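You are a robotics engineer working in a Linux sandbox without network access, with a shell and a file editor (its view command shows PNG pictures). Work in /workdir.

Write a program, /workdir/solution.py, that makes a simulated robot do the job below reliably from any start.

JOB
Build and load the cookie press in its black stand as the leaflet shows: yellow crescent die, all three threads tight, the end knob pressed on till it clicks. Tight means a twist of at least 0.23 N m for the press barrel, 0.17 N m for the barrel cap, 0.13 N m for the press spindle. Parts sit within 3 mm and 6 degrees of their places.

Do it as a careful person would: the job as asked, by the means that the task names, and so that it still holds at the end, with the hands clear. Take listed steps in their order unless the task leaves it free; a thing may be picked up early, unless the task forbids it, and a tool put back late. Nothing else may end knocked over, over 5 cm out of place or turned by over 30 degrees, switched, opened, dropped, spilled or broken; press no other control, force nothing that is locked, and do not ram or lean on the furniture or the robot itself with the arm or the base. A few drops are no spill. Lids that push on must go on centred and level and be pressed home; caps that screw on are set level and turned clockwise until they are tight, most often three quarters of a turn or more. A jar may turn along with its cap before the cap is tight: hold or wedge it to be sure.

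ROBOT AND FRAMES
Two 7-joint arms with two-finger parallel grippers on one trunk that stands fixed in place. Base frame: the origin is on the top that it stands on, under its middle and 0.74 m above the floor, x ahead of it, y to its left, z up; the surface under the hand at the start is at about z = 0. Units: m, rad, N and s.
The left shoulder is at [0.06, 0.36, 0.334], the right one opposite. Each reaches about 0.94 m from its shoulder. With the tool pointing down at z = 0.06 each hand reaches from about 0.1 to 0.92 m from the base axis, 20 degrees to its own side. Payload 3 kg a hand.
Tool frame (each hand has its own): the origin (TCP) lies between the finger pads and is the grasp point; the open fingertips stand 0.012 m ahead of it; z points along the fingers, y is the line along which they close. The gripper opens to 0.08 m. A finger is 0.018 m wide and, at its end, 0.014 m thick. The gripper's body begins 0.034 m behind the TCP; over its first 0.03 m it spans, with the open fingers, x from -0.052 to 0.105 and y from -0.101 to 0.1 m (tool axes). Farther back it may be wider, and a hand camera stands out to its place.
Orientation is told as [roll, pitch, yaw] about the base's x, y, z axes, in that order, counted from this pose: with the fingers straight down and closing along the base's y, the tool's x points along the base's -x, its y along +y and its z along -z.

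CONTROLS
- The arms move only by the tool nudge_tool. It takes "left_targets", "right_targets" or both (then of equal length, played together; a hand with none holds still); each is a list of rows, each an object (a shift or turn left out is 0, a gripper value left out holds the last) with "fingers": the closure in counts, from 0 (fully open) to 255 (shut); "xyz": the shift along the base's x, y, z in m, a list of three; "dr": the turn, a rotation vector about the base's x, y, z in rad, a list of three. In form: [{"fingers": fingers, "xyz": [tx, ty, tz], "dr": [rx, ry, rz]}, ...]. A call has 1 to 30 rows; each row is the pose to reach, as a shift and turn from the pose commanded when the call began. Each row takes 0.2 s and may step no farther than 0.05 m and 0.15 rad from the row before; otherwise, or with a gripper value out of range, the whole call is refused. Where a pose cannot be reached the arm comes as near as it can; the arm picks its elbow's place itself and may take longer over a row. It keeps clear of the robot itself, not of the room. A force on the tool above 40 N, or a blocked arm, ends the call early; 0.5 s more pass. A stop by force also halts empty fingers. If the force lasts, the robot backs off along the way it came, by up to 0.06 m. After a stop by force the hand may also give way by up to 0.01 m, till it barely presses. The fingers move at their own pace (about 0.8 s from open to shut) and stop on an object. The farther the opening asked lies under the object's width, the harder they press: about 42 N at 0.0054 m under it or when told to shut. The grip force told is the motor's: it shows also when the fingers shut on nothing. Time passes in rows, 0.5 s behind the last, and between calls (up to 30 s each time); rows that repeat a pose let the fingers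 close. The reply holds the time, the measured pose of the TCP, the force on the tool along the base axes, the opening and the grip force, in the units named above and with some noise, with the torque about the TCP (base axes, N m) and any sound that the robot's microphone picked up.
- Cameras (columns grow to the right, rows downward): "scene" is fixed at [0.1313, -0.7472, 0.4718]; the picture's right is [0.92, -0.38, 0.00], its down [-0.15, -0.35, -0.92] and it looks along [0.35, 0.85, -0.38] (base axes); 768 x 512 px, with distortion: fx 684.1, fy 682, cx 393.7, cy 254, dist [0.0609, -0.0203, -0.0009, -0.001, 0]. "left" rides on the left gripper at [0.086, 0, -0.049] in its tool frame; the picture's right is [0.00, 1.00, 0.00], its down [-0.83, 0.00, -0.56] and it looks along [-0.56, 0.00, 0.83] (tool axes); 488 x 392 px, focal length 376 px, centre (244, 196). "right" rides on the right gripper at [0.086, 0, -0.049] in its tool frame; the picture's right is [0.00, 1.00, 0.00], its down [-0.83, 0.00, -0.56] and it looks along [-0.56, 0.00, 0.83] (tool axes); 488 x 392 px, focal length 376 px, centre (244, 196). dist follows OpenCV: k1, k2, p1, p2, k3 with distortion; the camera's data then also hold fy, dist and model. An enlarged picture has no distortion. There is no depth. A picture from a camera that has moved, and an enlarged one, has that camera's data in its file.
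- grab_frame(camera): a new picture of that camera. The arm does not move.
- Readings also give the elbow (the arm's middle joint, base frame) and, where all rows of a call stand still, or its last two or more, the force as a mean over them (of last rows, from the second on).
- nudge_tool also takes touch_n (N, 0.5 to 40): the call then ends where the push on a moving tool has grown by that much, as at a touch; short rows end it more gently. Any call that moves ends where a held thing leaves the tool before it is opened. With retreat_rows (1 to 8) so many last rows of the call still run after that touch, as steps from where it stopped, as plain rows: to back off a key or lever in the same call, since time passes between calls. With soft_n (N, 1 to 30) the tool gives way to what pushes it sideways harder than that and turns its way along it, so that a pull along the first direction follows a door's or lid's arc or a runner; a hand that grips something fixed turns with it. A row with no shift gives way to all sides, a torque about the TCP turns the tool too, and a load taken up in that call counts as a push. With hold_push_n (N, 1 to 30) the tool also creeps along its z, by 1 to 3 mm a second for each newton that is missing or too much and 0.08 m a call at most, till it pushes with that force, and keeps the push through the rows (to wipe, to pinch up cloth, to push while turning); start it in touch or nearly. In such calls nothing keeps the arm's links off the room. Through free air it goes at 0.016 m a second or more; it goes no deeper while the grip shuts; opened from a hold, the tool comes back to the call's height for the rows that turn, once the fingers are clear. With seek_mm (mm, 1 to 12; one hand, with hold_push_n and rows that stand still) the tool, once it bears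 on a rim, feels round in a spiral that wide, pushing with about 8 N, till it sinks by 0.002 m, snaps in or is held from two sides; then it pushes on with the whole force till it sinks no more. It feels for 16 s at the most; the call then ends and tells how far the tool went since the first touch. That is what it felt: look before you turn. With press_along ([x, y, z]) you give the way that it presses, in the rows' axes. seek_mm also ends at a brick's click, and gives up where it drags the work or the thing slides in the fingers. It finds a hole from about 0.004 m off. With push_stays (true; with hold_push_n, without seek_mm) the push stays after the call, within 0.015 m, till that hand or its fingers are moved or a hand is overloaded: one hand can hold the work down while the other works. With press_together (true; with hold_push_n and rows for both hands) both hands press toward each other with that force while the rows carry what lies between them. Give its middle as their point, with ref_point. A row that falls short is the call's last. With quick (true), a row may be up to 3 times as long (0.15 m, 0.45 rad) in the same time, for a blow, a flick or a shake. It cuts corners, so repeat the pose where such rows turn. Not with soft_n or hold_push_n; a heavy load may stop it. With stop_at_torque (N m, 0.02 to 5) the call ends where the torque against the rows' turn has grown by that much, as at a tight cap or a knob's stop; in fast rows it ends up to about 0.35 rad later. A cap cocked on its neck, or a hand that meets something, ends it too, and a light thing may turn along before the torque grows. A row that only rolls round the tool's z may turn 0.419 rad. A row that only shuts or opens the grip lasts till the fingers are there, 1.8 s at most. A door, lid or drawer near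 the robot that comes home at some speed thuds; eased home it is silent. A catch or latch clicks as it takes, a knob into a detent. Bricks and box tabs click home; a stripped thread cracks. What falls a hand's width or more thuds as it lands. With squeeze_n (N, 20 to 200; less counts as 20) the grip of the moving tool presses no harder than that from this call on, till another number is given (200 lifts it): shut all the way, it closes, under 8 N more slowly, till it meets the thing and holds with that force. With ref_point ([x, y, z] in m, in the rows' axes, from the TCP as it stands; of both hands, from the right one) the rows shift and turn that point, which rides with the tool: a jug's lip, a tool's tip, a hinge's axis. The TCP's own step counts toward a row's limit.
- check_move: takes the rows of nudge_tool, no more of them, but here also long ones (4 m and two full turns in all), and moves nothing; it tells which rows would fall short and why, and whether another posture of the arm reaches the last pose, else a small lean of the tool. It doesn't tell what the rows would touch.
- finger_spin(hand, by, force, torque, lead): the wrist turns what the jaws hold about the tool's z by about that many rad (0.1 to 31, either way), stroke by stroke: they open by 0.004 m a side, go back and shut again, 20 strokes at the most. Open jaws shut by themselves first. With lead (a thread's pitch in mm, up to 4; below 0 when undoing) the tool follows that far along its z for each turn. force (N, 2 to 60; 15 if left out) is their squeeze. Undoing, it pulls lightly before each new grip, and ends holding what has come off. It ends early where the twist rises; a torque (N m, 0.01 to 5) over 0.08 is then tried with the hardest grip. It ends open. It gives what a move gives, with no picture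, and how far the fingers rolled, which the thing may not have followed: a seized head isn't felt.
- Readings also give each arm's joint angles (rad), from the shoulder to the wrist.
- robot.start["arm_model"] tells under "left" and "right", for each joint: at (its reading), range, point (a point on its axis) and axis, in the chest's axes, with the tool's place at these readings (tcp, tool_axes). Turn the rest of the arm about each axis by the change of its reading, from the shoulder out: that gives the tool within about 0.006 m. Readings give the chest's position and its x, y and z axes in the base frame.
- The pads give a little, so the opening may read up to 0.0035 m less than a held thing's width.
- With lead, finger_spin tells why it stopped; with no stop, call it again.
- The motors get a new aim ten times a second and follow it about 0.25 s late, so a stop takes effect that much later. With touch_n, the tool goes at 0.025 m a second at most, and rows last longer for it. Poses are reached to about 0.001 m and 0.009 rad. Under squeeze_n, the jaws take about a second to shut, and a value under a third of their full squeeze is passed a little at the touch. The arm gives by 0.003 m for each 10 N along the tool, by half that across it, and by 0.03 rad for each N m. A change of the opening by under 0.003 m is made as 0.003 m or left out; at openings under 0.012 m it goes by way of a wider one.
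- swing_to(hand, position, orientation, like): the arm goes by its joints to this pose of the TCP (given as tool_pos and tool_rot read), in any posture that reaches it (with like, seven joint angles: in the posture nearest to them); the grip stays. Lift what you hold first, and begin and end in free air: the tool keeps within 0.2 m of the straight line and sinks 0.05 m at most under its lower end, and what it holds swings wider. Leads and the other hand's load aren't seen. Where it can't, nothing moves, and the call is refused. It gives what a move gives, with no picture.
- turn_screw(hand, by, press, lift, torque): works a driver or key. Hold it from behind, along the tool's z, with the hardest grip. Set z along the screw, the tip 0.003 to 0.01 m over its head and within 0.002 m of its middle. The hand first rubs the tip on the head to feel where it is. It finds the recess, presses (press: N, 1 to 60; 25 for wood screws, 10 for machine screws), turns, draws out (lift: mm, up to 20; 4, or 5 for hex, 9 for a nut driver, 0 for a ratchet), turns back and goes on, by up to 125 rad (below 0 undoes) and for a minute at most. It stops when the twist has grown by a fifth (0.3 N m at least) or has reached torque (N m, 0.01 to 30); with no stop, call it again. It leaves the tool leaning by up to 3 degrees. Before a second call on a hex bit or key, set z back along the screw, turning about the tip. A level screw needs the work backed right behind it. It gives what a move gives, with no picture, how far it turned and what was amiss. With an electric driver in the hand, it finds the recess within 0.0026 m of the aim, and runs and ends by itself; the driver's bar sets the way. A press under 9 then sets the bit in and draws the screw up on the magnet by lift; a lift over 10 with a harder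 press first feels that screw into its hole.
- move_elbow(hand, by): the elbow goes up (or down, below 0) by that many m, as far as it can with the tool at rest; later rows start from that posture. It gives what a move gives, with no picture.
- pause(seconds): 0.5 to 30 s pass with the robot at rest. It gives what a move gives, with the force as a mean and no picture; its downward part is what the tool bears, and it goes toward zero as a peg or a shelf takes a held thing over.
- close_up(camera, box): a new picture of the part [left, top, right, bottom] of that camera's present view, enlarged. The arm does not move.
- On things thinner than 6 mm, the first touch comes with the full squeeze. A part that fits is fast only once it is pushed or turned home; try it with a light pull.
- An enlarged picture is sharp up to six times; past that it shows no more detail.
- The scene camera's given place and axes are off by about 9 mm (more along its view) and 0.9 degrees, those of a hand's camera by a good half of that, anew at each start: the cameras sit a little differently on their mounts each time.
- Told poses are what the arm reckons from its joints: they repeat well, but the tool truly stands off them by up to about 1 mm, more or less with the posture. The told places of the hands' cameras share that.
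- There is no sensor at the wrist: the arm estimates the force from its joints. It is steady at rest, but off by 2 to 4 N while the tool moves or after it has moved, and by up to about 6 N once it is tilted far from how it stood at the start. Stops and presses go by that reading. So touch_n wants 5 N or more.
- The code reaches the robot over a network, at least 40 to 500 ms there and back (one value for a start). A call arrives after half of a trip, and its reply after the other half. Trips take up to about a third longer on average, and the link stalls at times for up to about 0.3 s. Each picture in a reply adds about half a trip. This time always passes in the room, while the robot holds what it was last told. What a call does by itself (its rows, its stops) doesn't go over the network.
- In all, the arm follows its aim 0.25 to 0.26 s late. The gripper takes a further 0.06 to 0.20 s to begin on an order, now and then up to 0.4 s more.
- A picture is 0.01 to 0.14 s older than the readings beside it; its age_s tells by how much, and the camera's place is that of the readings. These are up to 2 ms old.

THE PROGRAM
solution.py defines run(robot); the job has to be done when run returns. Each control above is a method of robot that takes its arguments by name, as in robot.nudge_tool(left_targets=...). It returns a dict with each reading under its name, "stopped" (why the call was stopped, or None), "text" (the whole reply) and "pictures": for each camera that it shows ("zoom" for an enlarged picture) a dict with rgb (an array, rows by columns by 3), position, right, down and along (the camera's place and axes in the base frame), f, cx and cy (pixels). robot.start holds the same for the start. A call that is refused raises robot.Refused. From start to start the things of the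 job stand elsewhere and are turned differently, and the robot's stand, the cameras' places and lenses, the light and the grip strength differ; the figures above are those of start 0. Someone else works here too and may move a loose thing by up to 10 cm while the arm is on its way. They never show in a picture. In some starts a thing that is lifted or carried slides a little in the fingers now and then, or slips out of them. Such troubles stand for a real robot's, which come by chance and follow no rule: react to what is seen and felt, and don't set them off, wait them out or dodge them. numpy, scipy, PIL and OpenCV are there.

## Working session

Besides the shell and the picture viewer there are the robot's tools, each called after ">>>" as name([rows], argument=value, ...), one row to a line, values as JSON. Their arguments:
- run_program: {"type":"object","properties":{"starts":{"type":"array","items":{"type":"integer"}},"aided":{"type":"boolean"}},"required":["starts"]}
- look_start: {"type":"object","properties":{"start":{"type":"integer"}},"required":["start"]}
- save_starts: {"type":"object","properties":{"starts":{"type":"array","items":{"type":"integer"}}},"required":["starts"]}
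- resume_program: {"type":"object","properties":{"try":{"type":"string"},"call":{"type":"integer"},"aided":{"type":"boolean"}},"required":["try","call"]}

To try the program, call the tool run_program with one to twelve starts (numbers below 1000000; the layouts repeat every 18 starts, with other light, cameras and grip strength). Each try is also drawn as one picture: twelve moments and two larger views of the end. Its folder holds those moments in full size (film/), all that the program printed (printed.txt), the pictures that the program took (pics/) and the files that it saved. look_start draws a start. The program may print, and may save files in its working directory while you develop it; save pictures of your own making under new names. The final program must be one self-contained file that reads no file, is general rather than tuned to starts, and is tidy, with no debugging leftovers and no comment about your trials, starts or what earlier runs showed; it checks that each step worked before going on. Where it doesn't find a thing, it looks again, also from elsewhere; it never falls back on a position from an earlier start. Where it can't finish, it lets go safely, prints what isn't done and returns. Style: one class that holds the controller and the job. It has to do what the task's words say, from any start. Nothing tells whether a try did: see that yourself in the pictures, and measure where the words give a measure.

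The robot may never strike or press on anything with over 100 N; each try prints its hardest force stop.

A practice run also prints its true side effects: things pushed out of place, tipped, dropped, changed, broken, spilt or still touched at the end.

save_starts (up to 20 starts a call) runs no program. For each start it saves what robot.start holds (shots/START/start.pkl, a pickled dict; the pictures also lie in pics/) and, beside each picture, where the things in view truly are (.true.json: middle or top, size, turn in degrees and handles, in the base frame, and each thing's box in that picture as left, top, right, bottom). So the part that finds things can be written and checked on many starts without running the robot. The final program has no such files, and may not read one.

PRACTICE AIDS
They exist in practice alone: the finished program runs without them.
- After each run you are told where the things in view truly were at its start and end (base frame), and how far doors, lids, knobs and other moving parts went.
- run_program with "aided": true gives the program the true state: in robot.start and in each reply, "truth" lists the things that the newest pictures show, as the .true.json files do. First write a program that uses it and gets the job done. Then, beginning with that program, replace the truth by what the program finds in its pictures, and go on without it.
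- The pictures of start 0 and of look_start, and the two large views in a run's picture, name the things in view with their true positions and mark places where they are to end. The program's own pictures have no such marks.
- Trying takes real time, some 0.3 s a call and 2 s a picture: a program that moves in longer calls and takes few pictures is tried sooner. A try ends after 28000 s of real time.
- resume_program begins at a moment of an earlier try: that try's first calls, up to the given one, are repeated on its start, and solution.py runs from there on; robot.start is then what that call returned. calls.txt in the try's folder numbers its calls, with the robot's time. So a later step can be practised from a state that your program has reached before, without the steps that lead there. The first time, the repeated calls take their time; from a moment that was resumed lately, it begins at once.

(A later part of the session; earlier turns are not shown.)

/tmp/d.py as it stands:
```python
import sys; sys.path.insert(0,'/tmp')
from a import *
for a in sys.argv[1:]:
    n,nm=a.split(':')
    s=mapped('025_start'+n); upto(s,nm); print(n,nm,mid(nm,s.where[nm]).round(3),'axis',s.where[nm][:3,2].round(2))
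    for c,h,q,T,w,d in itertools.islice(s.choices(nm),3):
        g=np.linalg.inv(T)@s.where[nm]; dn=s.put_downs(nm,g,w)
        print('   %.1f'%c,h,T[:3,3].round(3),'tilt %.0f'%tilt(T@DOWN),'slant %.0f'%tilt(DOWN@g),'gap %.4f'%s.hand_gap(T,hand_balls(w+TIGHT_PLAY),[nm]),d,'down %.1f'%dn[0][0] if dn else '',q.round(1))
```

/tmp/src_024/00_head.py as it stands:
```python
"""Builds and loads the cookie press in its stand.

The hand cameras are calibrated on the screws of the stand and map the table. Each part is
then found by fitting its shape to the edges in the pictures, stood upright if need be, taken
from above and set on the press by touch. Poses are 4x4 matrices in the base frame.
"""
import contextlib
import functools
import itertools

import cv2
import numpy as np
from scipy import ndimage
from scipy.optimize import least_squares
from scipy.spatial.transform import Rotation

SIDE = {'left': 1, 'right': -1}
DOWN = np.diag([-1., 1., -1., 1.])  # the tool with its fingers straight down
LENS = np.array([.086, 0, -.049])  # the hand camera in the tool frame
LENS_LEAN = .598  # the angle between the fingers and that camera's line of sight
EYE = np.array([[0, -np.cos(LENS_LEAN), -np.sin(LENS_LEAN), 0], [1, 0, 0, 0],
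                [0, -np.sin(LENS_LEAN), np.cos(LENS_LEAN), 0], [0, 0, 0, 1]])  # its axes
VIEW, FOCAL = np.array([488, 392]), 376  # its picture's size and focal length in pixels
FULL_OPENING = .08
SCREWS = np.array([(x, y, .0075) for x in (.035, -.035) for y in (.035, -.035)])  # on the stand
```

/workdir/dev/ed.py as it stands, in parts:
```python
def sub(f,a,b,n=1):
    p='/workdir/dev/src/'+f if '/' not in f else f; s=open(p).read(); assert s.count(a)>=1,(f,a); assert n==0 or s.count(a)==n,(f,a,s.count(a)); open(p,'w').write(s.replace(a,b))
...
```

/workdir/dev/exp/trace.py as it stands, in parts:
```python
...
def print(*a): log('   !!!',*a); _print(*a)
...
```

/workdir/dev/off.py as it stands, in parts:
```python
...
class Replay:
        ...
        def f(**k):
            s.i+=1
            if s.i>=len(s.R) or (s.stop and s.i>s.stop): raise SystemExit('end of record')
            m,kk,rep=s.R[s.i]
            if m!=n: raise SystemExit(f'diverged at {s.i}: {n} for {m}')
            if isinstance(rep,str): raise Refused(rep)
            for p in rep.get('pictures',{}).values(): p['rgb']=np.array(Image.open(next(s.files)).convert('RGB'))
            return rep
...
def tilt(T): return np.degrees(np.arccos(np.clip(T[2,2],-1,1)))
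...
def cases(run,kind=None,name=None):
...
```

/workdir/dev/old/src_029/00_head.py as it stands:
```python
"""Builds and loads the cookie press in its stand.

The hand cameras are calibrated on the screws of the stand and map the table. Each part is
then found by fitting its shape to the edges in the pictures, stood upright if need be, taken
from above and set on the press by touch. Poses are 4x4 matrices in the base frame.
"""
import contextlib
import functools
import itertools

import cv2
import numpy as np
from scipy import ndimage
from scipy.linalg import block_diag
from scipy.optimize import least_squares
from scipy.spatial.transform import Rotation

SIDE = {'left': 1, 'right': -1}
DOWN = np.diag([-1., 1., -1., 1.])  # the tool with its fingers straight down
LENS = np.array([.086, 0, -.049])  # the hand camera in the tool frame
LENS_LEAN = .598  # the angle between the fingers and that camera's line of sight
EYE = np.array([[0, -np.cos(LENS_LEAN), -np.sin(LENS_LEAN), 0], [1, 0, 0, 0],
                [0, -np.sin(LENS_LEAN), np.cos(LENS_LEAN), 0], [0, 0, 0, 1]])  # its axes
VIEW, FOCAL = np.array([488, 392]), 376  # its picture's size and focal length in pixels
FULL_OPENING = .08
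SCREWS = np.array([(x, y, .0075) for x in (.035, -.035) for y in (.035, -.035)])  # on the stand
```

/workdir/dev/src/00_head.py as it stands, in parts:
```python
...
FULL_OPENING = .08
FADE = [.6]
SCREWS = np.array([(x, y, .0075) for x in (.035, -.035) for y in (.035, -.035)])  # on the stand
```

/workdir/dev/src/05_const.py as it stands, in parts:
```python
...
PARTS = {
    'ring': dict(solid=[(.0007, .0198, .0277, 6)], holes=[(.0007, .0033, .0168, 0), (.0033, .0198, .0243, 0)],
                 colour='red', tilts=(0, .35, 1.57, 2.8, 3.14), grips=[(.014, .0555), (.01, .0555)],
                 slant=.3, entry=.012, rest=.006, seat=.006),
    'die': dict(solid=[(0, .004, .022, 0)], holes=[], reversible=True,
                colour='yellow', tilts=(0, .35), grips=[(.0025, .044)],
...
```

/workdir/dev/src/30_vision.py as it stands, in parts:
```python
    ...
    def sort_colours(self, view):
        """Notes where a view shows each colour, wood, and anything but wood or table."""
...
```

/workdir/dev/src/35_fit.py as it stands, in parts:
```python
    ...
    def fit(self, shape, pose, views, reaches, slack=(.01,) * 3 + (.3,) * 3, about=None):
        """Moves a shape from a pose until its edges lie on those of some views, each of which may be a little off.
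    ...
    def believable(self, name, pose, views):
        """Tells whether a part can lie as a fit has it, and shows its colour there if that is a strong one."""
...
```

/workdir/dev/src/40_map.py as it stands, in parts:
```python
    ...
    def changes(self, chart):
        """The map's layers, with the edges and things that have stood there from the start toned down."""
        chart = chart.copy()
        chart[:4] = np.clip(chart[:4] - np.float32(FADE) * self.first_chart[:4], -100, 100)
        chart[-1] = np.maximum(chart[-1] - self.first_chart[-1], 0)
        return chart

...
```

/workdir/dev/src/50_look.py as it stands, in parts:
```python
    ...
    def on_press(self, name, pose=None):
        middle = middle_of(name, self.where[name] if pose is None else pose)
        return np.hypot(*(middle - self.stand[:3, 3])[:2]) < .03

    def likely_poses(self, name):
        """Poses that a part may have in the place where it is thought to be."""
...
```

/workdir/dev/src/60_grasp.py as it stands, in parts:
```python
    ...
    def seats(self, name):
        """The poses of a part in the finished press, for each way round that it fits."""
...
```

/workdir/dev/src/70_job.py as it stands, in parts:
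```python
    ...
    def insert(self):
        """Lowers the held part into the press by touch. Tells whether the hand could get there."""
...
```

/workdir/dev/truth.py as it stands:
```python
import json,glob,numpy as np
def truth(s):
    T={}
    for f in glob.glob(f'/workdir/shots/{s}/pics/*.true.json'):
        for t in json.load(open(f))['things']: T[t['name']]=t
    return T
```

```bash
cd /workdir; cat dev/src/70_job.py; cat dev/exp/log.py dev/exp/trace.py dev/exp/cases.py dev/exp/faults.py; cat dev/off.py
```

```text
    # The job

    def insert(self):
        """Lowers the held part into the press by touch. Tells whether the hand could get there."""
        hand, name, grip = self.held
        shape = PARTS[name]
        overs = [over for over, _ in self.seatings(name, grip, self.width)]
        choice = overs and self.reach(overs, hands=[hand])
        if not choice:
            return False
        self.settle(hand, rise(-.018) @ overs[choice[1]])
        self.check_grip()
        ends = [end for _, end in self.seatings(name, self.held[2], self.width)]
        if not ends:
            return False
        end = min(ends, key=lambda end: np.linalg.norm(turn_between(self.tool(hand), end)))
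        height = (end @ self.held[2])[2, 3]
        self.settle(hand, rise(shape['entry'] + .006 - height) @ end)
        self.glide(hand, rise(-.008 * ('rest' in shape)) @ end, step=.002, touch_n=6)
        if self.short_of(hand, end) > .002 and not shape.get('soft'):
            self.press(hand, 10, seek_mm=4)
        if self.short_of(hand, end) > .003 and name in ('ring', 'handle'):
            self.turn_in(hand, end)
        screws = 'twist' in shape and tilt_of(end @ DOWN) < .1
        if screws and .003 < self.short_of(hand, end) < .025:  # its thread may have caught, so it must not be lifted
            self.settle(hand, rise(self.short_of(hand, end)) @ end)
        elif not self.holding() or self.short_of(hand, end) > .003:
            raise RuntimeError(f'the {name} did not go in')
        self.where[name] = min(self.seats(name), key=lambda seat: np.linalg.norm(
            turn_between(seat, self.tool(hand) @ self.held[2])))
        if name == 'knob':
            self.fastened = 'snap' in self.press(hand, 28)['text']
        elif screws:
            self.screw(hand, name)
        self.let_go(hand, self.width)
        return True

    def short_of(self, hand, goal):
        return self.tool(hand)[2, 3] - goal[2, 3]

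    def press(self, hand, force, **options):
        """Pushes straight down."""
        return self.call('nudge_tool', **{hand + '_targets': [{}] * 10}, hold_push_n=force,
                         press_along=[0, 0, -1], **options)

    def turn_in(self, hand, end):
        """Lifts the held part, turns it a little and lowers it again, until its hexagon drops in."""
        above = rise(self.short_of(hand, end) + .002)
        for turn in (.13, -.13, .26, -.26, .39, -.39, .52):
            turned = self.stand @ spin(turn) @ np.linalg.inv(self.stand) @ end
            self.settle(hand, above @ turned)
            self.glide(hand, rise(-.004) @ turned, step=.002, touch_n=6)
            if self.short_of(hand, end) < .003:
                return

    def screw(self, hand, name):
        """Turns the part between the fingers until it is tight."""
        self.held = None
        for _ in range(4):
            text = self.call('finger_spin', hand=hand, by=31, force=25, torque=PARTS[name]['twist'], lead=2)['text']
            self.fastened = 'rose to the torque' in text
            if self.fastened or 'hold nothing' in text:
                return

    def fasten(self, name):
        """Comes down on a part that sits loose in the press, and screws or presses it home."""
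        shape, pose, (site, width) = PARTS[name], self.where[name], PARTS[name]['grips'][0]
        top = placed(pose, corners_of(shape['solid']))[:, 2].max()
        height = pose[2, 3] + site + .007 if 'twist' in shape else top + .012
        goals = np.array([self.stand @ spin(yaw) @ rise(height) @ DOWN for yaw in np.arange(12) * np.pi / 6])
        choice = self.reach(rise(.06) @ goals)
        if not choice:
            raise RuntimeError('the press cannot be reached')
        hand, goal = choice[0], goals[choice[1]]
        if 'twist' in shape:
            self.open_to(hand, width + 2 * PLAY)
            self.settle(hand, rise(.04) @ goal)
            if not self.glide(hand, goal, step=.004, touch_n=7):
                self.screw(hand, name)
            self.let_go(hand, width)
        else:
            self.open_to(hand, 0)
            self.settle(hand, rise(.006) @ goal)
            self.glide(hand, rise(-.004) @ goal, step=.002, touch_n=6)
            self.press(hand, 30 if name == 'knob' else 8)
            self.fastened = True
            self.withdraw(hand)

    def recover(self):
        """After a mishap: takes the hands out from among the things, and puts down what is still held."""
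        if self.held and not self.holding():
            self.held = None
        for hand in SIDE:
            if self.hand_gap(self.tool(hand), self.balls(hand)) < .03:
                self.withdraw(hand)
        if self.held:
            self.put_down()

    def clear_away(self):
        """Sets down whatever is still held, and takes both arms aside."""
        with contextlib.suppress(RuntimeError, self.robot.Refused):
            self.recover()
        if self.held:  # there is no way to a free spot, so it goes down where it is
            hand, name, grip = self.held
            self.glide(hand, rise(-underside_of(name, self.tool(hand) @ grip)) @ self.tool(hand), touch_n=6)
            self.let_go(hand, self.width)
        for hand in SIDE:
            with contextlib.suppress(RuntimeError):
                self.park(hand)

    def carry(self, name, to_press):
        """Takes a part to the press, or else to a free spot. One that is hemmed in is pushed out first."""
        loose = not self.on_press(name) and (name != 'spindle' or tilt_of(self.where[name]) > .5)
        top = placed(self.where[name], corners_of(PARTS[name]['solid']))[:, 2].max()
        inside = self.on_press(name) and 'rest' not in PARTS[name] and top < PARTS[name]['entry']
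        grasp = not (inside or loose and self.misses > 1) and self.approach(name)
        if grasp:
            *grasp, direct = grasp
            self.pick(name, *grasp)
            if not (to_press and direct and self.insert()):
                self.put_down()
        elif name in ('die', 'piston') and self.on_press(name):  # it has stuck on its way down
            self.fasten(name)
        elif not loose:
            raise RuntimeError(f'the {name} cannot be taken')
        elif self.rolls(name):
            self.roll(name)
        else:
            self.shove(name)

    def advance(self, name):
        """Takes the next step with a part whose pose is known. Tells whether it is home instead."""
        shape, pose = PARTS[name], self.where[name]
        needs_fastening = 'twist' in shape or name == 'knob'
        aside = np.hypot(*(middle_of(name, pose) - self.stand[:3, 3])[:2])
        above = pose[2, 3] - shape['seat']
        play, lean = (.003, .12) if 'rest' in shape else (.005, .2)
        if aside < play and abs(above) < .003 and tilt_of(pose) < lean and self.fastened >= needs_fastening:
            return True
        if needs_fastening and aside < .008 and tilt_of(pose) < .15 and -.003 < above < shape['rest'] - shape['seat'] + .003:
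            self.fasten(name)
            return False
        self.fastened = False
        other = self.in_the_way(name)
        if other is None:
            self.carry(name, to_press=True)
        elif self.find(other):
            self.carry(other, to_press=False)
        return False

    def mount_part(self, name):
        """Looks at a part and takes the next step with it, over and over, until it is home."""
        self.fastened, self.tried, self.misses = False, [], 0
        for _ in range(20):
            try:
                self.recover()
                if not self.find(name):
                    raise LookupError(f'the {name} was not found')
                if self.advance(name):
                    return self.done.append(name)
            except (RuntimeError, self.robot.Refused) as trouble:
                print(f'Trying again: {trouble}')
        raise LookupError(f'the {name} could not be fitted')

    def run(self):
        try:
            self.set_up()
            for name in PARTS:
                self.mount_part(name)
        except (RuntimeError, LookupError, self.robot.Refused) as trouble:
            print(f'Not done: {", ".join(name for name in PARTS if name not in self.done)} ({trouble})')
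        self.clear_away()


def run(robot):
    CookiePress(robot).run()

import pickle, time
_log=open('log.txt','w')
def log(*a): _log.write(' '.join(str(np.round(x,4)) if isinstance(x,(np.ndarray,float)) else str(x) for x in a)+'\n'); _log.flush()
class Rec:
    """records all replies without pixels"""
    def __init__(s, robot):
        s._r=robot; s.start=robot.start; s.Refused=robot.Refused; s._f=open('replies.pkl','wb'); s.R=[]; s.TR={}; s._put('start',{},robot.start); s.n=0
    def _put(s,n,k,r):
        if isinstance(r,dict):
            s.TR.update({t['name']:t for t in r.get('truth',[])})
            r=dict(r); r['pictures']={c:{a:b for a,b in p.items() if a!='rgb'} for c,p in r.get('pictures',{}).items()}
        s.R.append(n); pickle.dump((n,k,r),s._f); s._f.flush()
    def __getattr__(s,n):
        def f(**k):
            try: r=getattr(s._r,n)(**k)
            except s.Refused as e:
                s._put(n,k,str(e)); log('REFUSED',n,str(e)[:200]); raise
            s.n+=1; s.last=r; s._put(n,k,r); return r
        return f

import traceback
_N={'ring':'nose ring','die':'crescent die','barrel':'press barrel','dough':'dough log','piston':'press piston','cap':'barrel cap','spindle':'press spindle','handle':'cross handle','knob':'end knob'}
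def _p(T): return '[%.4f %.4f %.4f t%.1f y%.1f]'%(*T[:3,3],np.degrees(min(tilt_of(T),tilt_of(T@DOWN))),np.degrees(yaw_of(T)))
def _tr(s,n):
    t=s.robot.TR.get(_N[n]); return 'true %s t%s y%s'%(t['centre'],t.get('tilt'),t.get('yaw')) if t else ''
def _w(s,n): return '%s mid %s t%.1f y%.1f %s'%(n,middle_of(n,s.where[n]).round(4),np.degrees(tilt_of(s.where[n])),np.degrees(yaw_of(s.where[n])),_tr(s,n)) if n in s.where else n+' unknown '+_tr(s,n)
def _g(g): return '[%.1f %.1f %.1f | %.1f %.1f %.1f]'%(*(g[:3,3]*1e3),*np.degrees(g[:2,2]),np.degrees(yaw_of(g@DOWN)))
def _hook(name,after):
    f=getattr(CookiePress,name)
    def g(s,*a,**k):
        t=time.process_time(); r=f(s,*a,**k); m=after(s,r,*a,**k)
        if m: log('%4d %4.0f'%(len(s.robot.R)-1,s.now['clock']),name,m,'(%.0fs)'%(time.process_time()-t) if time.process_time()-t>3 else '')
        return r
    setattr(CookiePress,name,g)
_hook('calibrate',lambda s,r,*a:(_p(s.stand) if s.stand is not None else 'None')+str([(s.offsets[h]*1e3).round(1).tolist() for h in SIDE]))
_hook('map_table',lambda s,r,v,*a:'%d views; missing %s; leaflets %s'%(len(v),[n for n in PARTS if n not in s.where],[_p(f) for f in s.leaflets]))
_hook('study',lambda s,r,n:_w(s,n)+' share %.2f'%s._sh)
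_hook('approach',lambda s,r,n:'%s tool %s grip %s direct %s'%(r[0],_p(r[1]),_g(np.linalg.inv(r[1])@s.where[n]),r[3]) if r else 'none')
_hook('shove',lambda s,r,n:'done')
_hook('roll',lambda s,r,n:'done '+_tr(s,n))
_hook('in_the_way',lambda s,r,n:r)
_hook('fasten',lambda s,r,n:'done')
_hook('turn_in',lambda s,r,h,e:_p(s.tool(h)))
_hook('pick',lambda s,r,*a:'open %.4f force %.1f grip %s'%(s.now[s.held[0]+'_opening'],s.now[s.held[0]+'_grip_force'],_g(s.held[2])))
_hook('check_grip',lambda s,r:_g(s.held[2])+' mid %s '%middle_of(s.held[1],s.tool(s.held[0])@s.held[2]).round(4)+_tr(s,s.held[1])+' share %.2f'%s._sh)
_hook('glide',lambda s,r,h,goal,step=0,**k:'%s goal %s at %s %s F%s'%(h,_p(goal),_p(s.tool(h)),('touch' if 'as was asked' in r else r[20:90]) if r else '',s.now[h+'_wrist_force']) if r or k.get('touch_n',7)!=7 else '')
_hook('press',lambda s,r,h,f,**k:'%s at %s %s'%(k,_p(s.tool(h)),_txt(r)))
_hook('put_down',lambda s,r:'done')
_hook('travel',lambda s,r,h,q:'' if r else 'no way '+h)
_hook('call',lambda s,r,c,**k:_p(s.tool(k['hand']))+' '+_txt(r) if c=='finger_spin' else _txt(r) if 'heard' in r['text'] else '')
def _txt(r): return ' / '.join(l for l in r['text'].split('\n') if not any(l.strip().startswith(w) for w in ('left','right','clock','chest')))[:420]
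_fit=CookiePress.fit
def _fit2(s,shape,pose,views,reaches,*a):
    r=_fit(s,shape,pose,views,reaches,*a); s._all=getattr(s,'_all',[])+[r[1].mean()]
    if a and len(reaches)==4 and (np.abs((r[0]-pose)[:3,3]).max()>.0012 or r[1].mean()<.45): log('          last look: shift',((r[0]-pose)[:3,3]*1e3).round(1),'share %.2f'%r[1].mean())
    return r
CookiePress.fit=_fit2
def _sh(s): v=max(getattr(s,'_all',[]) or [0]); s._all=[]; return v
CookiePress._sh=property(_sh)
_pic=CookiePress.picture
def _pic2(s,*a): s._all=[]; return _pic(s,*a)
CookiePress.picture=_pic2
_print=print
def print(*a): log('   !!!',*a); _print(*a)
def run(robot):
    try: CookiePress(Rec(robot)).run()
    except Exception: log(traceback.format_exc()); raise

import copy
_cases=open('cases.pkl','wb'); _count=[0]
_pic3=CookiePress.picture
def _pic4(s,*a):
    v=_pic3(s,*a); v['index']=_count[0]; _count[0]+=1; s._last=v; return v
CookiePress.picture=_pic4
def _case(s,kind,name,views,**k):
    pickle.dump(dict(k,kind=kind,name=name,call=len(s.robot.R)-1,truth=s.robot.TR.get(_N[name]),views=[{a:v[a] for a in('hand','told','lens','index')} for v in views],
        state={a:getattr(s,a) for a in('mount','offsets','stand','where','done','held','width','fixtures','leaflets','white')}),_cases); _cases.flush()
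_bf=CookiePress.best_fit
def _bf2(s,name,poses,views,*a):
    _case(s,'study',name,views); return _bf(s,name,poses,views,*a)
CookiePress.best_fit=_bf2
_fit3=CookiePress.fit
def _fit4(s,shape,pose,views,reaches,*a):
    import sys
    who=sys._getframe(1).f_code.co_name
    if who in('pick','last_look') and getattr(s,'_seen',None) is not views[0]:
        s._seen=views[0]; _case(s,'last',[n for n in PARTS if PARTS[n] is shape][0],views)
    return _fit3(s,shape,pose,views,reaches,*a)
CookiePress.fit=_fit4
_cg=CookiePress.check_grip
def _cg2(s,*a):
    h=s.held; r=_cg(s,*a); _case(s,'grip',h[1],[s._last],before=h); return r
CookiePress.check_grip=_cg2

_once=set()
def _first(key):
    if key in _once: return False
    _once.add(key); log('   >>> injected',key); return True
_screw=CookiePress.screw
def _screw2(s,hand,name):
    if name!='spindle' and _first('noscrew '+name): s.held=None; return
    return _screw(s,hand,name)
CookiePress.screw=_screw2
_press=CookiePress.press
def _press2(s,hand,force,**k):
    if force==28 and _first('nopress'): return {'text':''}
    return _press(s,hand,force,**k)
CookiePress.press=_press2
_cg3=CookiePress.check_grip
def _cg4(s):
    _cg3(s); h,n,g=s.held; T=s.tool(h)
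    if np.hypot(*((T@g)[:2,3]-s.stand[:2,3]))<.01 and n in('ring','handle','spindle') and _first('grip '+n):
        s.held=h,n,(np.linalg.inv(T)@rise(.005)@T@g if n=='spindle' else g@spin(.33))
CookiePress.check_grip=_cg4
_carry=CookiePress.carry
def _carry2(s,name,to_press):
    if s.rolls(name) and _first('roll'): return s.roll(name)
    return _carry(s,name,to_press)
CookiePress.carry=_carry2
_adv=CookiePress.advance
def _adv2(s,name):
    r=_adv(s,name)
    if r and name in('die','piston') and _first('tamp '+name): s.fasten(name); return False
    return r
CookiePress.advance=_adv2
"""offline access to recorded runs"""
import sys,glob,pickle,json,os,numpy as np,cv2
from PIL import Image
sys.path.insert(0,'/workdir/dev')
from truth import truth
def code(*extra):
    src=''.join(open(f).read() for f in sorted(glob.glob('/workdir/dev/src/*.py'))+list(extra))
    open('/tmp/sol_%d.py'%os.getpid(),'w').write(src)
    ns={'__name__':'sol'}; exec(compile(src,'/tmp/sol_%d.py'%os.getpid(),'exec'),ns); return ns
globals().update({k:v for k,v in code().items() if not k.startswith('__')})
def replies(d):
    f=open(d+'/replies.pkl','rb'); out=[]
    while True:
        try: out.append(pickle.load(f))
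        except EOFError: break
    return out
class Refused(Exception): pass
class Fake:
    Refused=Refused
def load(d):
    """-> controller, views (each with 'call', 'truth', 'zoom')"""
    R=replies(d); r=Fake(); r.start=R[0][2]; s=CookiePress(r); views=[]
    files=iter(sorted(f for f in glob.glob(d+'/pics/*.png') if '/000_' not in f))
    for i,(n,k,rep) in enumerate(R[1:]):
        if isinstance(rep,str): continue
        if n in('grab_frame','close_up'):
            f=next(files); c=k['camera']; key=c if n=='grab_frame' else 'zoom'
            if c=='scene': continue
            shot=dict(rep['pictures'][key],rgb=np.array(Image.open(f).convert('RGB')))
            r.grab_frame=lambda camera:{'pictures':{c:shot}}
            v=s.picture(c); v.update(call=i+1,file=f,zoom=n=='close_up',truth={t['name']:t for t in rep.get('truth',[])},now=s.now); views.append(v)
        elif 'left_tool_pos' in rep: s.now=rep
    return s,views
def save(ims,cols,scale=1,out='/workdir/m.png'):
    ims=[np.repeat(i[...,None],3,2) if i.ndim==2 else i for i in ims]
    ims=[cv2.resize(np.uint8(np.clip(i,0,255)),None,fx=scale,fy=scale,interpolation=cv2.INTER_AREA if scale<1 else cv2.INTER_LINEAR) for i in ims]
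    h=max(i.shape[0] for i in ims); w=max(i.shape[1] for i in ims)
    W=np.zeros((h*((len(ims)+cols-1)//cols),w*cols,3),np.uint8)
    for k,i in enumerate(ims): W[h*(k//cols):h*(k//cols)+i.shape[0],w*(k%cols):w*(k%cols)+i.shape[1]]=i
    Image.fromarray(W).save(out)
np.set_printoptions(precision=4,suppress=True,linewidth=160)
class Replay:
    """plays a recorded run back to the same program"""
    Refused=Refused
    def __init__(s,d,stop=None):
        s.R=replies(d); s.start=s.R[0][2]; s.i=0; s.stop=stop
        s.files=iter(sorted(f for f in glob.glob(os.path.abspath(d)+'/pics/*.png') if '/000_' not in f))
    def __getattr__(s,n):
        def f(**k):
            s.i+=1
            if s.i>=len(s.R) or (s.stop and s.i>s.stop): raise SystemExit('end of record')
            m,kk,rep=s.R[s.i]
            if m!=n: raise SystemExit(f'diverged at {s.i}: {n} for {m}')
            if isinstance(rep,str): raise Refused(rep)
            for p in rep.get('pictures',{}).values(): p['rgb']=np.array(Image.open(next(s.files)).convert('RGB'))
            return rep
        return f
def program(d):
    """namespace of a run's own solution.py, and a replaying robot"""
    d=os.path.abspath(d); os.chdir('/tmp'); ns={'__name__':'sol'}; exec(compile(open(d+'/solution.py').read(),d+'/solution.py','exec'),ns); return ns,Replay(d)
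def calibrated(d):
    s,V=load(d); S=V[:12]; st=s.find_stand(S); named={int(l.split('VIEW ')[1].split(' (')[0].split()[-1])-1:' '.join(l.split('VIEW ')[1].split(' (')[0].split()[:-1]) for l in open(d+'/log.txt') if l.startswith('VIEW')}
    for v in V: v['name']=named.get(v['call'])
    for h in SIDE:
        s.stand=s.fit_mount(h,[v for v in V if v['hand']==h and not v['name']],st)
    s.S=S; s.V=V; s.truth=truth(int(d.split('start')[1])%18)
    for v in V:
        for n,t in v['truth'].items(): s.truth.setdefault(n,t)
    return s
NAMES={'nose ring':'ring','crescent die':'die','press barrel':'barrel','dough log':'dough','press piston':'piston','barrel cap':'cap','press spindle':'spindle','cross handle':'handle','end knob':'knob'}
FULL={v:k for k,v in NAMES.items()}
def overlay(s,v,shape,pose,crop=None,col=(0,255,255),size=380):
    p,_=visible_edges(shape,(v['camera'][:3,3]-pose[:3,3])@pose[:3,:3],.002); uv=s.project(v,placed(pose,p))
    c=(uv.min(0)+uv.max(0))/2; w=max((uv.max(0)-uv.min(0)).max()*1.25,20); k=size/w
    M=np.float32([[k,0,size/2-k*c[0]],[0,k,size/2-k*c[1]]]); im=cv2.warpAffine(v['rgb'],M,(size,size),flags=cv2.INTER_CUBIC)
    im=np.uint8(255*(im/255)**.75)
    for u in uv@M[:,:2].T+M[:,2]: cv2.circle(im,(int(u[0]*8),int(u[1]*8)),9,col,-1,cv2.LINE_AA,3)
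    return im
def brute(s,n,V,t):
    """pose from truth centre/tilt by trying azimuths"""
    sh=PARTS[n]; best=[]
    for az in (np.arange(0,6.28,.4) if 2<t['tilt']<178 else [0]):
        for y in ([np.radians(t['yaw'])]):
            T=frame(t['centre'],np.radians(t['tilt'])*np.array([np.cos(az),np.sin(az),0]))@spin(y)@rise(-height_of(sh)/2)
            best.append(s.fit(sh,T,V,(.004,.003,.002,.0012,.0008,.0006)))
    return max(best,key=lambda b:b[1])
def tilt(T): return np.degrees(np.arccos(np.clip(T[2,2],-1,1)))
def mid(n,T): return (T@rise(height_of(PARTS[n])/2))[:3,3]

def cached(n):
    """calibrated controller of a recorded survey, with leaflets"""
    f='/tmp/cal_%s.pkl'%n
    if not os.path.exists(f):
        s=calibrated(sorted(glob.glob('/workdir/runs/01[67]_start%s'%n))[-1]); s.leaflets=s.find_leaflets(s.S)
        pickle.dump({k:v for k,v in s.__dict__.items() if k in('mount','stand','leaflets','S','V','truth','now')}|{'start':s.robot.start},open(f,'wb'))
    d=pickle.load(open(f,'rb')); r=Fake(); r.start=d.pop('start'); s=CookiePress(r); s.__dict__.update(d); return s
ALL=[0,1,3,5,7,10,11,15,16]
def cases(run,kind=None,name=None):
    d='/workdir/runs/'+run; files=sorted(f for f in glob.glob(d+'/pics/*.png') if '/000_' not in f); f=open(d+'/cases.pkl','rb')
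    R=replies(d); start=now=R[0][2]; nows=[]
    for n,k,r in R:
        if isinstance(r,str): continue
        if n in('grab_frame','close_up'): nows.append(now)
        elif 'left_tool_pos' in r: now=r
    while True:
        try: c=pickle.load(f)
        except EOFError: return
        if kind and c['kind']!=kind or name and c['name']!=name: continue
        r=Fake(); r.start=start; s=CookiePress(r); s.__dict__.update(c['state']); V=[]
        for v in c['views']:
            T=v['told']; shot=dict(position=T[:3,3],right=T[:3,0],down=T[:3,1],along=T[:3,2],f=v['lens'][0,0],cx=v['lens'][0,2]+.5,cy=v['lens'][1,2]+.5,rgb=np.array(Image.open(files[v['index']]).convert('RGB')))
            h=v['hand']; r.grab_frame=lambda camera:{'pictures':{h:shot}}
            s.now=nows[v['index']]
            V.append(dict(s.picture(h),tool=s.tool(h),opening=s.now[h+'_opening'],now=s.now))
        c.update(views=V,s=s,run=run); yield c
def views_between(run,a,b,s=None):
    """views (survey and zoom) of a run's calls a..b"""
    d='/workdir/runs/'+run; R=replies(d); r=Fake(); r.start=R[0][2]; t=CookiePress(r); out=[]
    if s: t.mount,t.offsets=s.mount,s.offsets
    files=iter(sorted(f for f in glob.glob(d+'/pics/*.png') if '/000_' not in f))
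    for i,(n,k,rep) in enumerate(R[1:b+1],1):
        if isinstance(rep,str): continue
        if n in('grab_frame','close_up'):
            f=next(files); c=k['camera']; key=c if n=='grab_frame' else 'zoom'
            if i<a: continue
            shot=dict(rep['pictures'][key],rgb=np.array(Image.open(f).convert('RGB')))
            r.grab_frame=lambda camera:{'pictures':{c:shot}}
            v=t.picture(c); v.update(call=i,zoom=n=='close_up'); out.append(v)
        elif 'left_tool_pos' in rep: t.now=rep
    return out
def state_at(run,call):
    """controller in the state of the case recorded at a call, with the map of the last survey before it"""
    c=[c for c in cases(run) if c['call']==call][0]; s=c['s']; R=replies('/workdir/runs/'+run)
    last=max(i for i in range(call) if R[i][0]=='grab_frame'); first=last
    while any(R[i][0]=='grab_frame' for i in range(max(first-6,0),first)): first-=1
    s.wall=max(f[0,3] for f in s.leaflets)+.19
    s.S=[v for v in views_between(run,first,last,s) if not v['zoom']]; where=dict(s.where)
    s.map_table(s.S); s.found=s.where; s.where=where
    s.now=[r[2] for r in R[:call+1] if not isinstance(r[2],str) and 'left_tool_pos' in r[2]][-1]
    return s,c
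def ortho(s,V,centre,half,z=.008,cell=.0005):
    n=int(2*half/cell); corner=np.r_[np.array(centre[:2])-half,z]; tot=0
    for v in V: tot=tot+s.from_above(v,np.float32(np.dstack([v['rgb'],v['clear']])*v['clear'][...,None]),corner,cell,(n,n))
    im=tot[...,:3]/(tot[...,3:]+1e-3); g=np.stack(np.mgrid[:n,:n],-1)*cell+corner[:2]
    return np.ascontiguousarray(im*1.3),g
class Mock:
    """kinematic stand-in: moves perfectly, takes no pictures"""
    Refused=Refused
    def __init__(m,s): m.s=s; m.start=s.robot.start; m.log=[]; s.robot=m; s.picture=lambda h,*a:{'hand':h,'tool':s.tool(h)}
    def _set(m,h,q):
        T=m.s.reckoned(h,np.array([q]))[0]
        return dict(m.s.now,**{h+'_joint angles':list(q),h+'_tool_pos':list(T[:3,3]),h+'_tool_rot':list(Rotation.from_matrix((T@DOWN)[:3,:3]).as_euler('xyz')),'stopped':None})
    def swing_to(m,hand,position,orientation,like): m.log.append((hand,position)); return m._set(hand,like)
    def nudge_tool(m,**k):
        h='left' if 'left_targets' in k else 'right'; r=k[h+'_targets'][-1]; T=m.s.tool(h); G=frame(T[:3,3]+r.get('xyz',0))@frame(turn=r.get('dr',(0,0,0)))@frame(-T[:3,3])@T
        now=m._set(h,m.s.inverse(h,G[None],m.s.joints(h)[None],ease=0)[0][0])
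        if 'fingers' in r: now[h+'_opening']=.08*(1-r['fingers']/255)
        return now
    def pause(m,**k): return m.s.now
def pose_of(n,t,az=0):
    return frame(t['centre'],np.radians(t['tilt'])*np.array([np.cos(az),np.sin(az),0]))@rise(-height_of(PARTS[n])/2)
def show_approach(s,n):
    t0=time.time(); s.pic=s.picture; m=Mock(s); o=s.grasps(n); r=s.approach(n)
    if not r: print(n,'options',len(o),'none','%.0fs'%(time.time()-t0)); return
    g=np.linalg.inv(r[1])@s.where[n]; c=[x[0] for x in o if np.allclose(x[1],r[1]) and bool(x[3])==r[3]][0]
    print(n,'options',len(o),'best %.1f chosen %.1f'%(o[0][0],c),r[0],'tool',r[1][:3,3],'tilt %.0f slant %.0f'%(tilt(r[1]@DOWN),tilt(DOWN@g)),'direct',r[3],'gap %.4f'%s.hand_gap(r[1],hand_balls(r[2]+PLAY),[n]),'%.0fs'%(time.time()-t0),flush=True); return r
import time
def bare_state(run,call):
    """controller at a call, without pictures or clutter"""
    d='/workdir/runs/'+run; R=replies(d); f=open(d+'/cases.pkl','rb'); st=None
    while True:
        try: c=pickle.load(f)
        except EOFError: break
        if c['call']<=call: st=c['state']
    r=Fake(); r.start=R[0][2]; s=CookiePress(r); s.__dict__.update(st); s.clutter=np.full((*GRID,len(TOPS)),.4,np.float32)
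    s.wall=max(f[0,3] for f in s.leaflets)+.19
    s.now=[r[2] for r in R[:call+1] if not isinstance(r[2],str) and 'left_tool_pos' in r[2]][-1]; return s
def found_overlay(s,v,shape,pose,size=330,reach=.0008):
    p,n,off,d=s.edge_matches(v,shape,pose,reach); f=d*np.exp(-(off/reach*2)**2); uv=s.project(v,p)
    c=(uv.min(0)+uv.max(0))/2; w=max((uv.max(0)-uv.min(0)).max()*1.25,20); k=size/w
    M=np.float32([[k,0,size/2-k*c[0]],[0,k,size/2-k*c[1]]]); im=cv2.warpAffine(v['rgb'],M,(size,size),flags=cv2.INTER_CUBIC)
    im=np.uint8(255*(im/255)**.75)
    for u,g in zip(uv@M[:,:2].T+M[:,2],f): cv2.circle(im,(int(u[0]*8),int(u[1]*8)),9,(int(255*(1-g)),int(255*g),int(255*(1-g))),-1,cv2.LINE_AA,3)
    cv2.putText(im,'%.2f'%f.mean(),(4,16),0,.55,(255,255,0),1); return im
```

```bash
cd /workdir; cat dev/ed.py; python3 - <<'E'
import sys; sys.path.insert(0,'dev')
from ed import *
sub('00_head','FADE = [.6]\n','')
sub('40_map','np.float32(FADE)','np.float32(.8)')
E
grep -n "FADE" -r dev/src dev/*.py; grep -h "study" runs/02[7-9]*/log.txt runs/030*/log.txt | awk '{n=$4; for(i=1;i<=NF;i++) if($i=="share") print n, $(i+1), ($5=="unknown"?"unk":"ok")}' | sort | awk '{k=$1" "$3; a[k]=a[k]" "$2} END{for(k in a) print k, a[k]}' | cut -c1-260 | sort
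```

```text
def sub(f,a,b,n=1):
    p='/workdir/dev/src/'+f if '/' not in f else f; s=open(p).read(); assert s.count(a)>=1,(f,a); assert n==0 or s.count(a)==n,(f,a,s.count(a)); open(p,'w').write(s.replace(a,b))
def method(f,name,text):
    """replaces (or with text='' removes) a method"""
    import re
    p='/workdir/dev/src/'+f; s=open(p).read(); m=re.search(r'^    def %s\(.*?(?=^    def |^    # |^def |\Z)'%name,s,re.S|re.M); assert m,name
    tail='' if m.end()==len(s) else '\n\n' if s[m.end():].startswith('def ') else '\n'
    open(p,'w').write(s[:m.start()]+(text.strip('\n')+'\n'+tail if text else '')+s[m.end():])
dev/src/40_map.py:145:        chart[:4] = np.clip(chart[:4] - np.float32(FADE) * self.first_chart[:4], -100, 100)
dev/src/00_head.py:26:FADE = [.6]
dev/lost.py:29:            FADE[0]=f; ch=chart if f is None else s.changes(chart); wrong=[]; rank='-'
barrel ok  0.31 0.32 0.32 0.34 0.35 0.35 0.36 0.36 0.36 0.36 0.37 0.37 0.38 0.38 0.38 0.38 0.38 0.38 0.38 0.38 0.38 0.38 0.38 0.38 0.39 0.39 0.39 0.39 0.39 0.39 0.39 0.39 0.39 0.40 0.40 0.40 0.40 0.40 0.40 0.40 0.40 0.40 0.40 0.40 0.41 0.41 0.41 0.41 0.41 0.41
barrel unk  0.12 0.18 0.22 0.22 0.25 0.26 0.26
cap ok  0.68 0.70 0.74 0.74 0.76 0.76 0.76 0.76 0.77 0.77 0.77 0.77 0.78 0.78 0.78 0.78 0.78 0.78 0.78 0.78 0.78 0.78 0.78 0.78 0.79 0.79 0.79 0.79 0.79 0.80 0.80 0.80 0.80 0.80 0.80 0.80 0.80 0.80 0.81 0.81 0.81 0.81 0.82 0.82 0.82
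die ok  0.63 0.68 0.70 0.70 0.70 0.74 0.76 0.77 0.77 0.78 0.78 0.78 0.78 0.78 0.79 0.79 0.80 0.81 0.81 0.81 0.81 0.81 0.81 0.81 0.81 0.81 0.81 0.81 0.81 0.81 0.82 0.82 0.82 0.82 0.83 0.83 0.83 0.83 0.83 0.83 0.83 0.84 0.84 0.85 0.85 0.86 0.86 0.88
dough ok  0.53 0.57 0.57 0.58 0.59 0.59 0.59 0.59 0.60 0.60 0.60 0.60 0.60 0.61 0.61 0.61 0.62 0.62 0.62 0.62 0.62 0.62 0.63 0.63 0.63 0.63 0.64 0.65 0.66 0.67 0.67 0.68 0.69 0.69 0.69 0.70 0.70 0.71 0.71 0.72 0.72 0.73 0.73 0.73 0.74 0.75 0.75 0.77
dough unk  0.14 0.24
handle ok  0.55 0.56 0.56 0.57 0.57 0.58 0.58 0.58 0.58 0.58 0.58 0.58 0.59 0.59 0.59 0.59 0.59 0.60 0.60 0.60 0.60 0.60 0.60 0.61 0.61 0.61 0.61 0.61 0.61 0.61 0.62 0.62 0.62 0.62 0.62 0.62 0.62 0.63 0.63 0.63 0.63 0.63 0.63 0.64 0.64 0.64
knob ok  0.56 0.60 0.61 0.61 0.62 0.62 0.63 0.63 0.63 0.63 0.63 0.63 0.64 0.64 0.64 0.64 0.65 0.65 0.65 0.65 0.65 0.65 0.66 0.67 0.67 0.67 0.67 0.67 0.67 0.67 0.68 0.68 0.68 0.68 0.68 0.69 0.69 0.69 0.70 0.70 0.70 0.71 0.71 0.71 0.73 0.73 0.76 0.79 0.81 0.82 0
knob unk  0.07
piston ok  0.46 0.47 0.48 0.66 0.67 0.67 0.69 0.70 0.74 0.74 0.74 0.74 0.74 0.75 0.75 0.75 0.76 0.78 0.78 0.78 0.79 0.79 0.79 0.80 0.80 0.80 0.80 0.80 0.81 0.81 0.81 0.81 0.81 0.81 0.81 0.82 0.82 0.82 0.83 0.83 0.84 0.84 0.84 0.86 0.86 0.86 0.87 0.87 0.88
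piston unk  0.18 0.19 0.29 0.33 0.33 0.33 0.34 0.35 0.35 0.36 0.37 0.37 0.40 0.40 0.40 0.42
ring ok  0.55 0.58 0.60 0.60 0.60 0.61 0.61 0.62 0.63 0.64 0.64 0.64 0.65 0.65 0.65 0.65 0.65 0.65 0.65 0.66 0.66 0.66 0.66 0.66 0.67 0.67 0.67 0.67 0.67 0.67 0.68 0.68 0.68 0.68 0.68 0.68 0.69 0.69 0.69 0.69 0.69 0.70 0.70 0.70 0.70 0.71 0.71 0.71 0.71 0.71 0
ring unk  0.13 0.17 0.30 0.33 0.37
spindle ok  0.44 0.48 0.48 0.49 0.49 0.50 0.52 0.53 0.54 0.54 0.54 0.54 0.54 0.55 0.55 0.55 0.56 0.56 0.56 0.56 0.56 0.56 0.57 0.57 0.57 0.58 0.59 0.60 0.60 0.62 0.63 0.63 0.63 0.64 0.64 0.65 0.66 0.66 0.68 0.68 0.68Traceback (most recent call last):
  File "<stdin>", line 3, in <module>
  File "/workdir/dev/ed.py", line 2, in sub
    p='/workdir/dev/src/'+f if '/' not in f else f; s=open(p).read(); assert s.count(a)>=1,(f,a); assert n==0 or s.count(a)==n,(f,a,s.count(a)); open(p,'w').write(s.replace(a,b))
                                                      ~~~~^^^
FileNotFoundError: [Errno 2] No such file or directory: '/workdir/dev/src/00_head'
```

```bash
cd /workdir; python3 - <<'E'
import sys; sys.path.insert(0,'dev')
from ed import *
sub('00_head.py','FADE = [.6]\n','')
sub('40_map.py','np.float32(FADE)','np.float32(.8)')
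E
grep "study spindle" runs/02[7-9]*/log.txt runs/030*/log.txt | grep -E "share 0\.(4|5[0-2])" | cut -c1-200; grep "study piston" runs/02[4-9]*/log.txt runs/030*/log.txt | grep -E "share 0\.(4[4-9]|5|6)" | cut -c1-200
```

```text
runs/027_start14/log.txt: 378  835 study spindle mid [ 0.3096 -0.1602  0.0613] t0.0 y28.6 true [0.31, -0.16, 0.063] t0 y-90.0 share 0.49 (3s)
runs/027_start14/log.txt: 410 1005 study spindle mid [0.2797 0.1299 0.1589] t0.7 y-0.4 true [0.28, 0.13, 0.16] t0 y-154.0 share 0.50 
runs/027_start16/log.txt: 543 1275 study spindle mid [ 0.3597 -0.2104  0.0621] t0.0 y-30.7 true [0.36, -0.21, 0.063] t0 y-90.0 share 0.49 (3s)
runs/027_start9/log.txt: 487 1048 study spindle mid [ 0.2831 -0.2521  0.0621] t0.0 y10.4 true [0.284, -0.252, 0.063] t0 y-111.0 share 0.52 (3s)
runs/028_start31/log.txt: 717 1511 study spindle mid [ 0.3596 -0.1605  0.062 ] t0.0 y30.3 true [0.36, -0.16, 0.063] t0 y-90.0 share 0.48 (4s)
runs/028_start35/log.txt: 534 1454 study spindle mid [0.3311 0.0295 0.1598] t0.8 y-24.8 true [0.33, 0.03, 0.16] t0 y-137.0 share 0.44 (3s)
runs/029_start23/log.txt: 372  958 study spindle mid [ 0.3604 -0.2098  0.0628] t0.0 y-29.8 true [0.36, -0.21, 0.063] t0 y-90.0 share 0.48 (4s)
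runs/025_start15/log.txt: 345  668 study piston mid [0.2805 0.0801 0.0847] t0.1 y-180.0 true [0.281, 0.08, 0.085] t0 y-160.0 share 0.68 
runs/027_start14/log.txt: 331  682 study piston mid [0.279  0.1299 0.0849] t0.4 y-62.6 true [0.28, 0.13, 0.085] t0 y-178.0 share 0.67 
runs/029_start23/log.txt: 287  689 study piston mid [ 0.4047 -0.0343  0.0278] t0.0 y14.1 true [0.404, -0.034, 0.028] t0 y12.0 share 0.69 (3s)
runs/030_start29/log.txt: 565 1164 study piston mid [0.2798 0.0299 0.0856] t0.1 y-116.6 true [0.28, 0.03, 0.085] t0 y-170.0 share 0.66 (3s)
runs/030_start29/log.txt: 575 1186 study piston mid [0.2808 0.0296 0.0838] t0.5 y-116.0 true [0.28, 0.03, 0.085] t0 y-170.0 share 0.67 
runs/030_start34/log.txt: 571 1196 study piston mid [0.5294 0.6498 0.0185] t125.3 y-86.6 true [0.336, 0.022, 0.014] t111 y49.0 share 0.47 (5s)
runs/030_start34/log.txt: 695 1444 study piston mid [0.5264 0.6648 0.0106] t111.9 y-81.7 true [0.336, 0.022, 0.014] t111 y49.0 share 0.48 (5s)
runs/030_start34/log.txt: 818 1681 study piston mid [0.5237 0.6581 0.0174] t111.9 y-88.3 true [0.336, 0.022, 0.014] t111 y49.0 share 0.46 (5s)
```

```bash
cd /workdir; cat dev/phantom.py; cat dev/stat.py; ls runs | tail -50 | tr '\n' ' '
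```

```text
"""fits part k+1 (absent) in the check views of part k; colour shares of true parts in all study views"""
import sys; sys.path.insert(0,'/workdir/dev')
from surv import *
def col(s,name,p,views):
    sh=PARTS[name]
    if sh['colour'] not in('red','yellow'): return ''
    return 'col '+' '.join('%.2f'%v['colours'][s.outline(v,[(sh['solid'],p)],0),COLOURS.index(sh['colour'])].mean() for v in views)
def shares(s,name,views):
    sh=PARTS[name]; F=[s.fit(sh,p,views,(.006,.004,.003,.002,.0012,.0008)) for p in s.likely_poses(name)]
    e=.26 if sh.get('clear') else .44
    F=[((f-e).sum(),f.mean(),len(f),p) for p,f in F if len(f)>30 and (s.believable(name,p,views) or name in('die','knob'))]
    return max(F,key=lambda f:f[0],default=(0,0,0,np.eye(4)))
for run in sys.argv[1:]:
    last={}; white=get(run).white; low={}
    for c in cases(run,'study'):
        s=c['s']; s.white=white; k=c['name']
        for v in c['views']: s.sort_colours(v)
        if c['truth'] and np.linalg.norm(mid(k,s.where[k])-c['truth']['centre'])<.006:
            if s.on_press(k): last[k]=c
            if col(s,k,s.where[k],c['views']): low.setdefault(k,[]).append(max(map(float,col(s,k,s.where[k],c['views']).split()[1:])))
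    print(run,{k:min(v) for k,v in low.items()})
    names=list(PARTS)
    for k,c in last.items():
        if k in('ring','die','handle'):
            s=c['s']; n=names[names.index(k)+1]; s.done=list(s.done)+[k]; s.where[n]=s.seats(n)[0]; b=shares(s,n,c['views'])
            print('   phantom %-8s %.0f %.2f n%d z %.3f t%.0f %s %s'%(n,b[0],b[1],b[2],b[3][2,3],tilt(b[3]),'!!!' if b[0]>0 else '',col(s,n,b[3],c['views'])),flush=True)
"""shares and errors of best_fit on recorded study cases:  stat.py NAMES RUNS.."""
import sys; sys.path.insert(0,'/workdir/dev')
from off import *
import time
names=sys.argv[1].split(',')
for run in sys.argv[2:]:
  for c in cases(run,'study'):
    n=c['name']; s=c['s']; V=c['views']; t=c['truth']
    if n not in names and names!=['all'] or not t: continue
    t0=time.time(); res=[]
    for p in s.likely_poses(n):
        q,f=s.fit(PARTS[n],p,V,(.006,.004,.003,.002,.0012,.0008)); res.append(((f-(.26 if n=='barrel' else .4)).sum(),f.mean(),q))
    res.sort(key=lambda r:-r[0]); sc,sh,q=res[0]
    other=[r for r in res if r[2][:3,2]@q[:3,2]<.8 and not (PARTS[n].get('reversible') and r[2][:3,2]@q[:3,2]<-.8)]
    pts=placed(q,np.array([[0,0,(p[0]+p[1])/2] for p in PARTS[n]['solid']]))
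    print(run[4:],c['call'],n,'press' if s.on_press(n) else '     ','share %.2f next %.2f'%(sh,other[0][1] if other else 0),'err',((mid(n,q)-t['centre'])*1e3).round(1),'tilt %.0f/%d'%(tilt(q),t['tilt']),'%.0fs'%(time.time()-t0),flush=True)
017_start7 018_start0 018_start2 018_start3 018_start7 019_start3 020_start0 021_start3 022_start3 023_start1 023_start10 023_start11 023_start5 024_start1 024_start10 024_start4 024_start5 025_start12 025_start13 025_start14 025_start15 025_start16 025_start6 025_start8 025_start9 026_start13 026_start14 027_start14 027_start16 027_start6 027_start9 028_start18 028_start19 028_start21 028_start26 028_start28 028_start31 028_start34 028_start35 029_start20 029_start22 029_start23 029_start25 029_start29 029_start30 029_start33 029_start52 030_start29 030_start32 030_start34 
```

```bash
cd /workdir; cat > dev/phantom2.py <<'E'
"""fits part k+1 (absent) in the check views of part k"""
import sys; sys.path.insert(0,'/workdir/dev')
from off import *
for run in sys.argv[1:]:
    last={}
    for c in cases(run,'study'):
        s=c['s']; k=c['name']
        if k in('cap','dough','spindle','die') and s.on_press(k): last[k]=c
    names=list(PARTS); out=[]
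    for k,c in last.items():
        s=c['s']; n=names[names.index(k)+1]; s.done=list(s.done)+[k]; s.where[n]=s.seats(n)[0]; sh=PARTS[n]
        for v in c['views']: s.sort_colours(v)
        F=[s.fit(sh,p,c['views'],(.006,.004,.003,.002,.0012,.0008)) for p in s.likely_poses(n)]
        F=[(f.mean(),len(f),p) for p,f in F if s.believable(n,p,c['views'])]
        b=max(F,key=lambda f:f[0],default=(0,0,np.eye(4)))
        out.append('%s %.2f n%d z%.3f t%.0f'%(n,b[0],b[1],b[2][2,3],tilt(b[2])))
    print(run,' | '.join(out),flush=True)
E
timeout 550 python3 dev/phantom2.py 029_start20 029_start22 029_start23 029_start25 029_start30 029_start33 029_start52 030_start29 030_start32 2>&1 | tail -20
```

```text
029_start20 barrel 0.25 n553 z0.012 t4 | piston 0.31 n137 z0.105 t5 | spindle 0.31 n143 z0.124 t1 | handle 0.28 n499 z0.204 t91
029_start22 barrel 0.35 n575 z0.013 t0 | piston 0.49 n128 z0.094 t3 | spindle 0.34 n263 z0.212 t179 | handle 0.30 n539 z0.192 t2
029_start23 barrel 0.37 n561 z0.012 t2 | piston 0.39 n180 z0.095 t2 | spindle 0.38 n141 z0.124 t2 | handle 0.30 n497 z0.198 t37
029_start25 barrel 0.27 n580 z0.012 t1 | piston 0.29 n152 z0.105 t3 | spindle 0.29 n146 z0.124 t0 | handle 0.27 n540 z0.192 t5
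029_start30 barrel 0.25 n637 z0.013 t2 | piston 0.36 n193 z0.107 t178 | spindle 0.26 n257 z0.211 t178 | handle 0.26 n531 z0.203 t90
029_start33 barrel 0.28 n614 z0.013 t2 | piston 0.36 n185 z0.106 t178 | spindle 0.27 n250 z0.212 t179 | handle 0.28 n549 z0.194 t3
029_start52 barrel 0.34 n320 z0.110 t178 | piston 0.40 n108 z0.104 t1 | spindle 0.33 n138 z0.124 t1 | handle 0.26 n521 z0.205 t83
030_start29 barrel 0.28 n676 z0.016 t5 | piston 0.41 n96 z0.109 t3 | spindle 0.25 n259 z0.213 t175 | handle 0.28 n524 z0.189 t6
030_start32 barrel 0.25 n674 z0.014 t5 | piston 0.36 n195 z0.106 t177 | spindle 0.24 n272 z0.211 t178 | handle 0.24 n395 z0.206 t88
```

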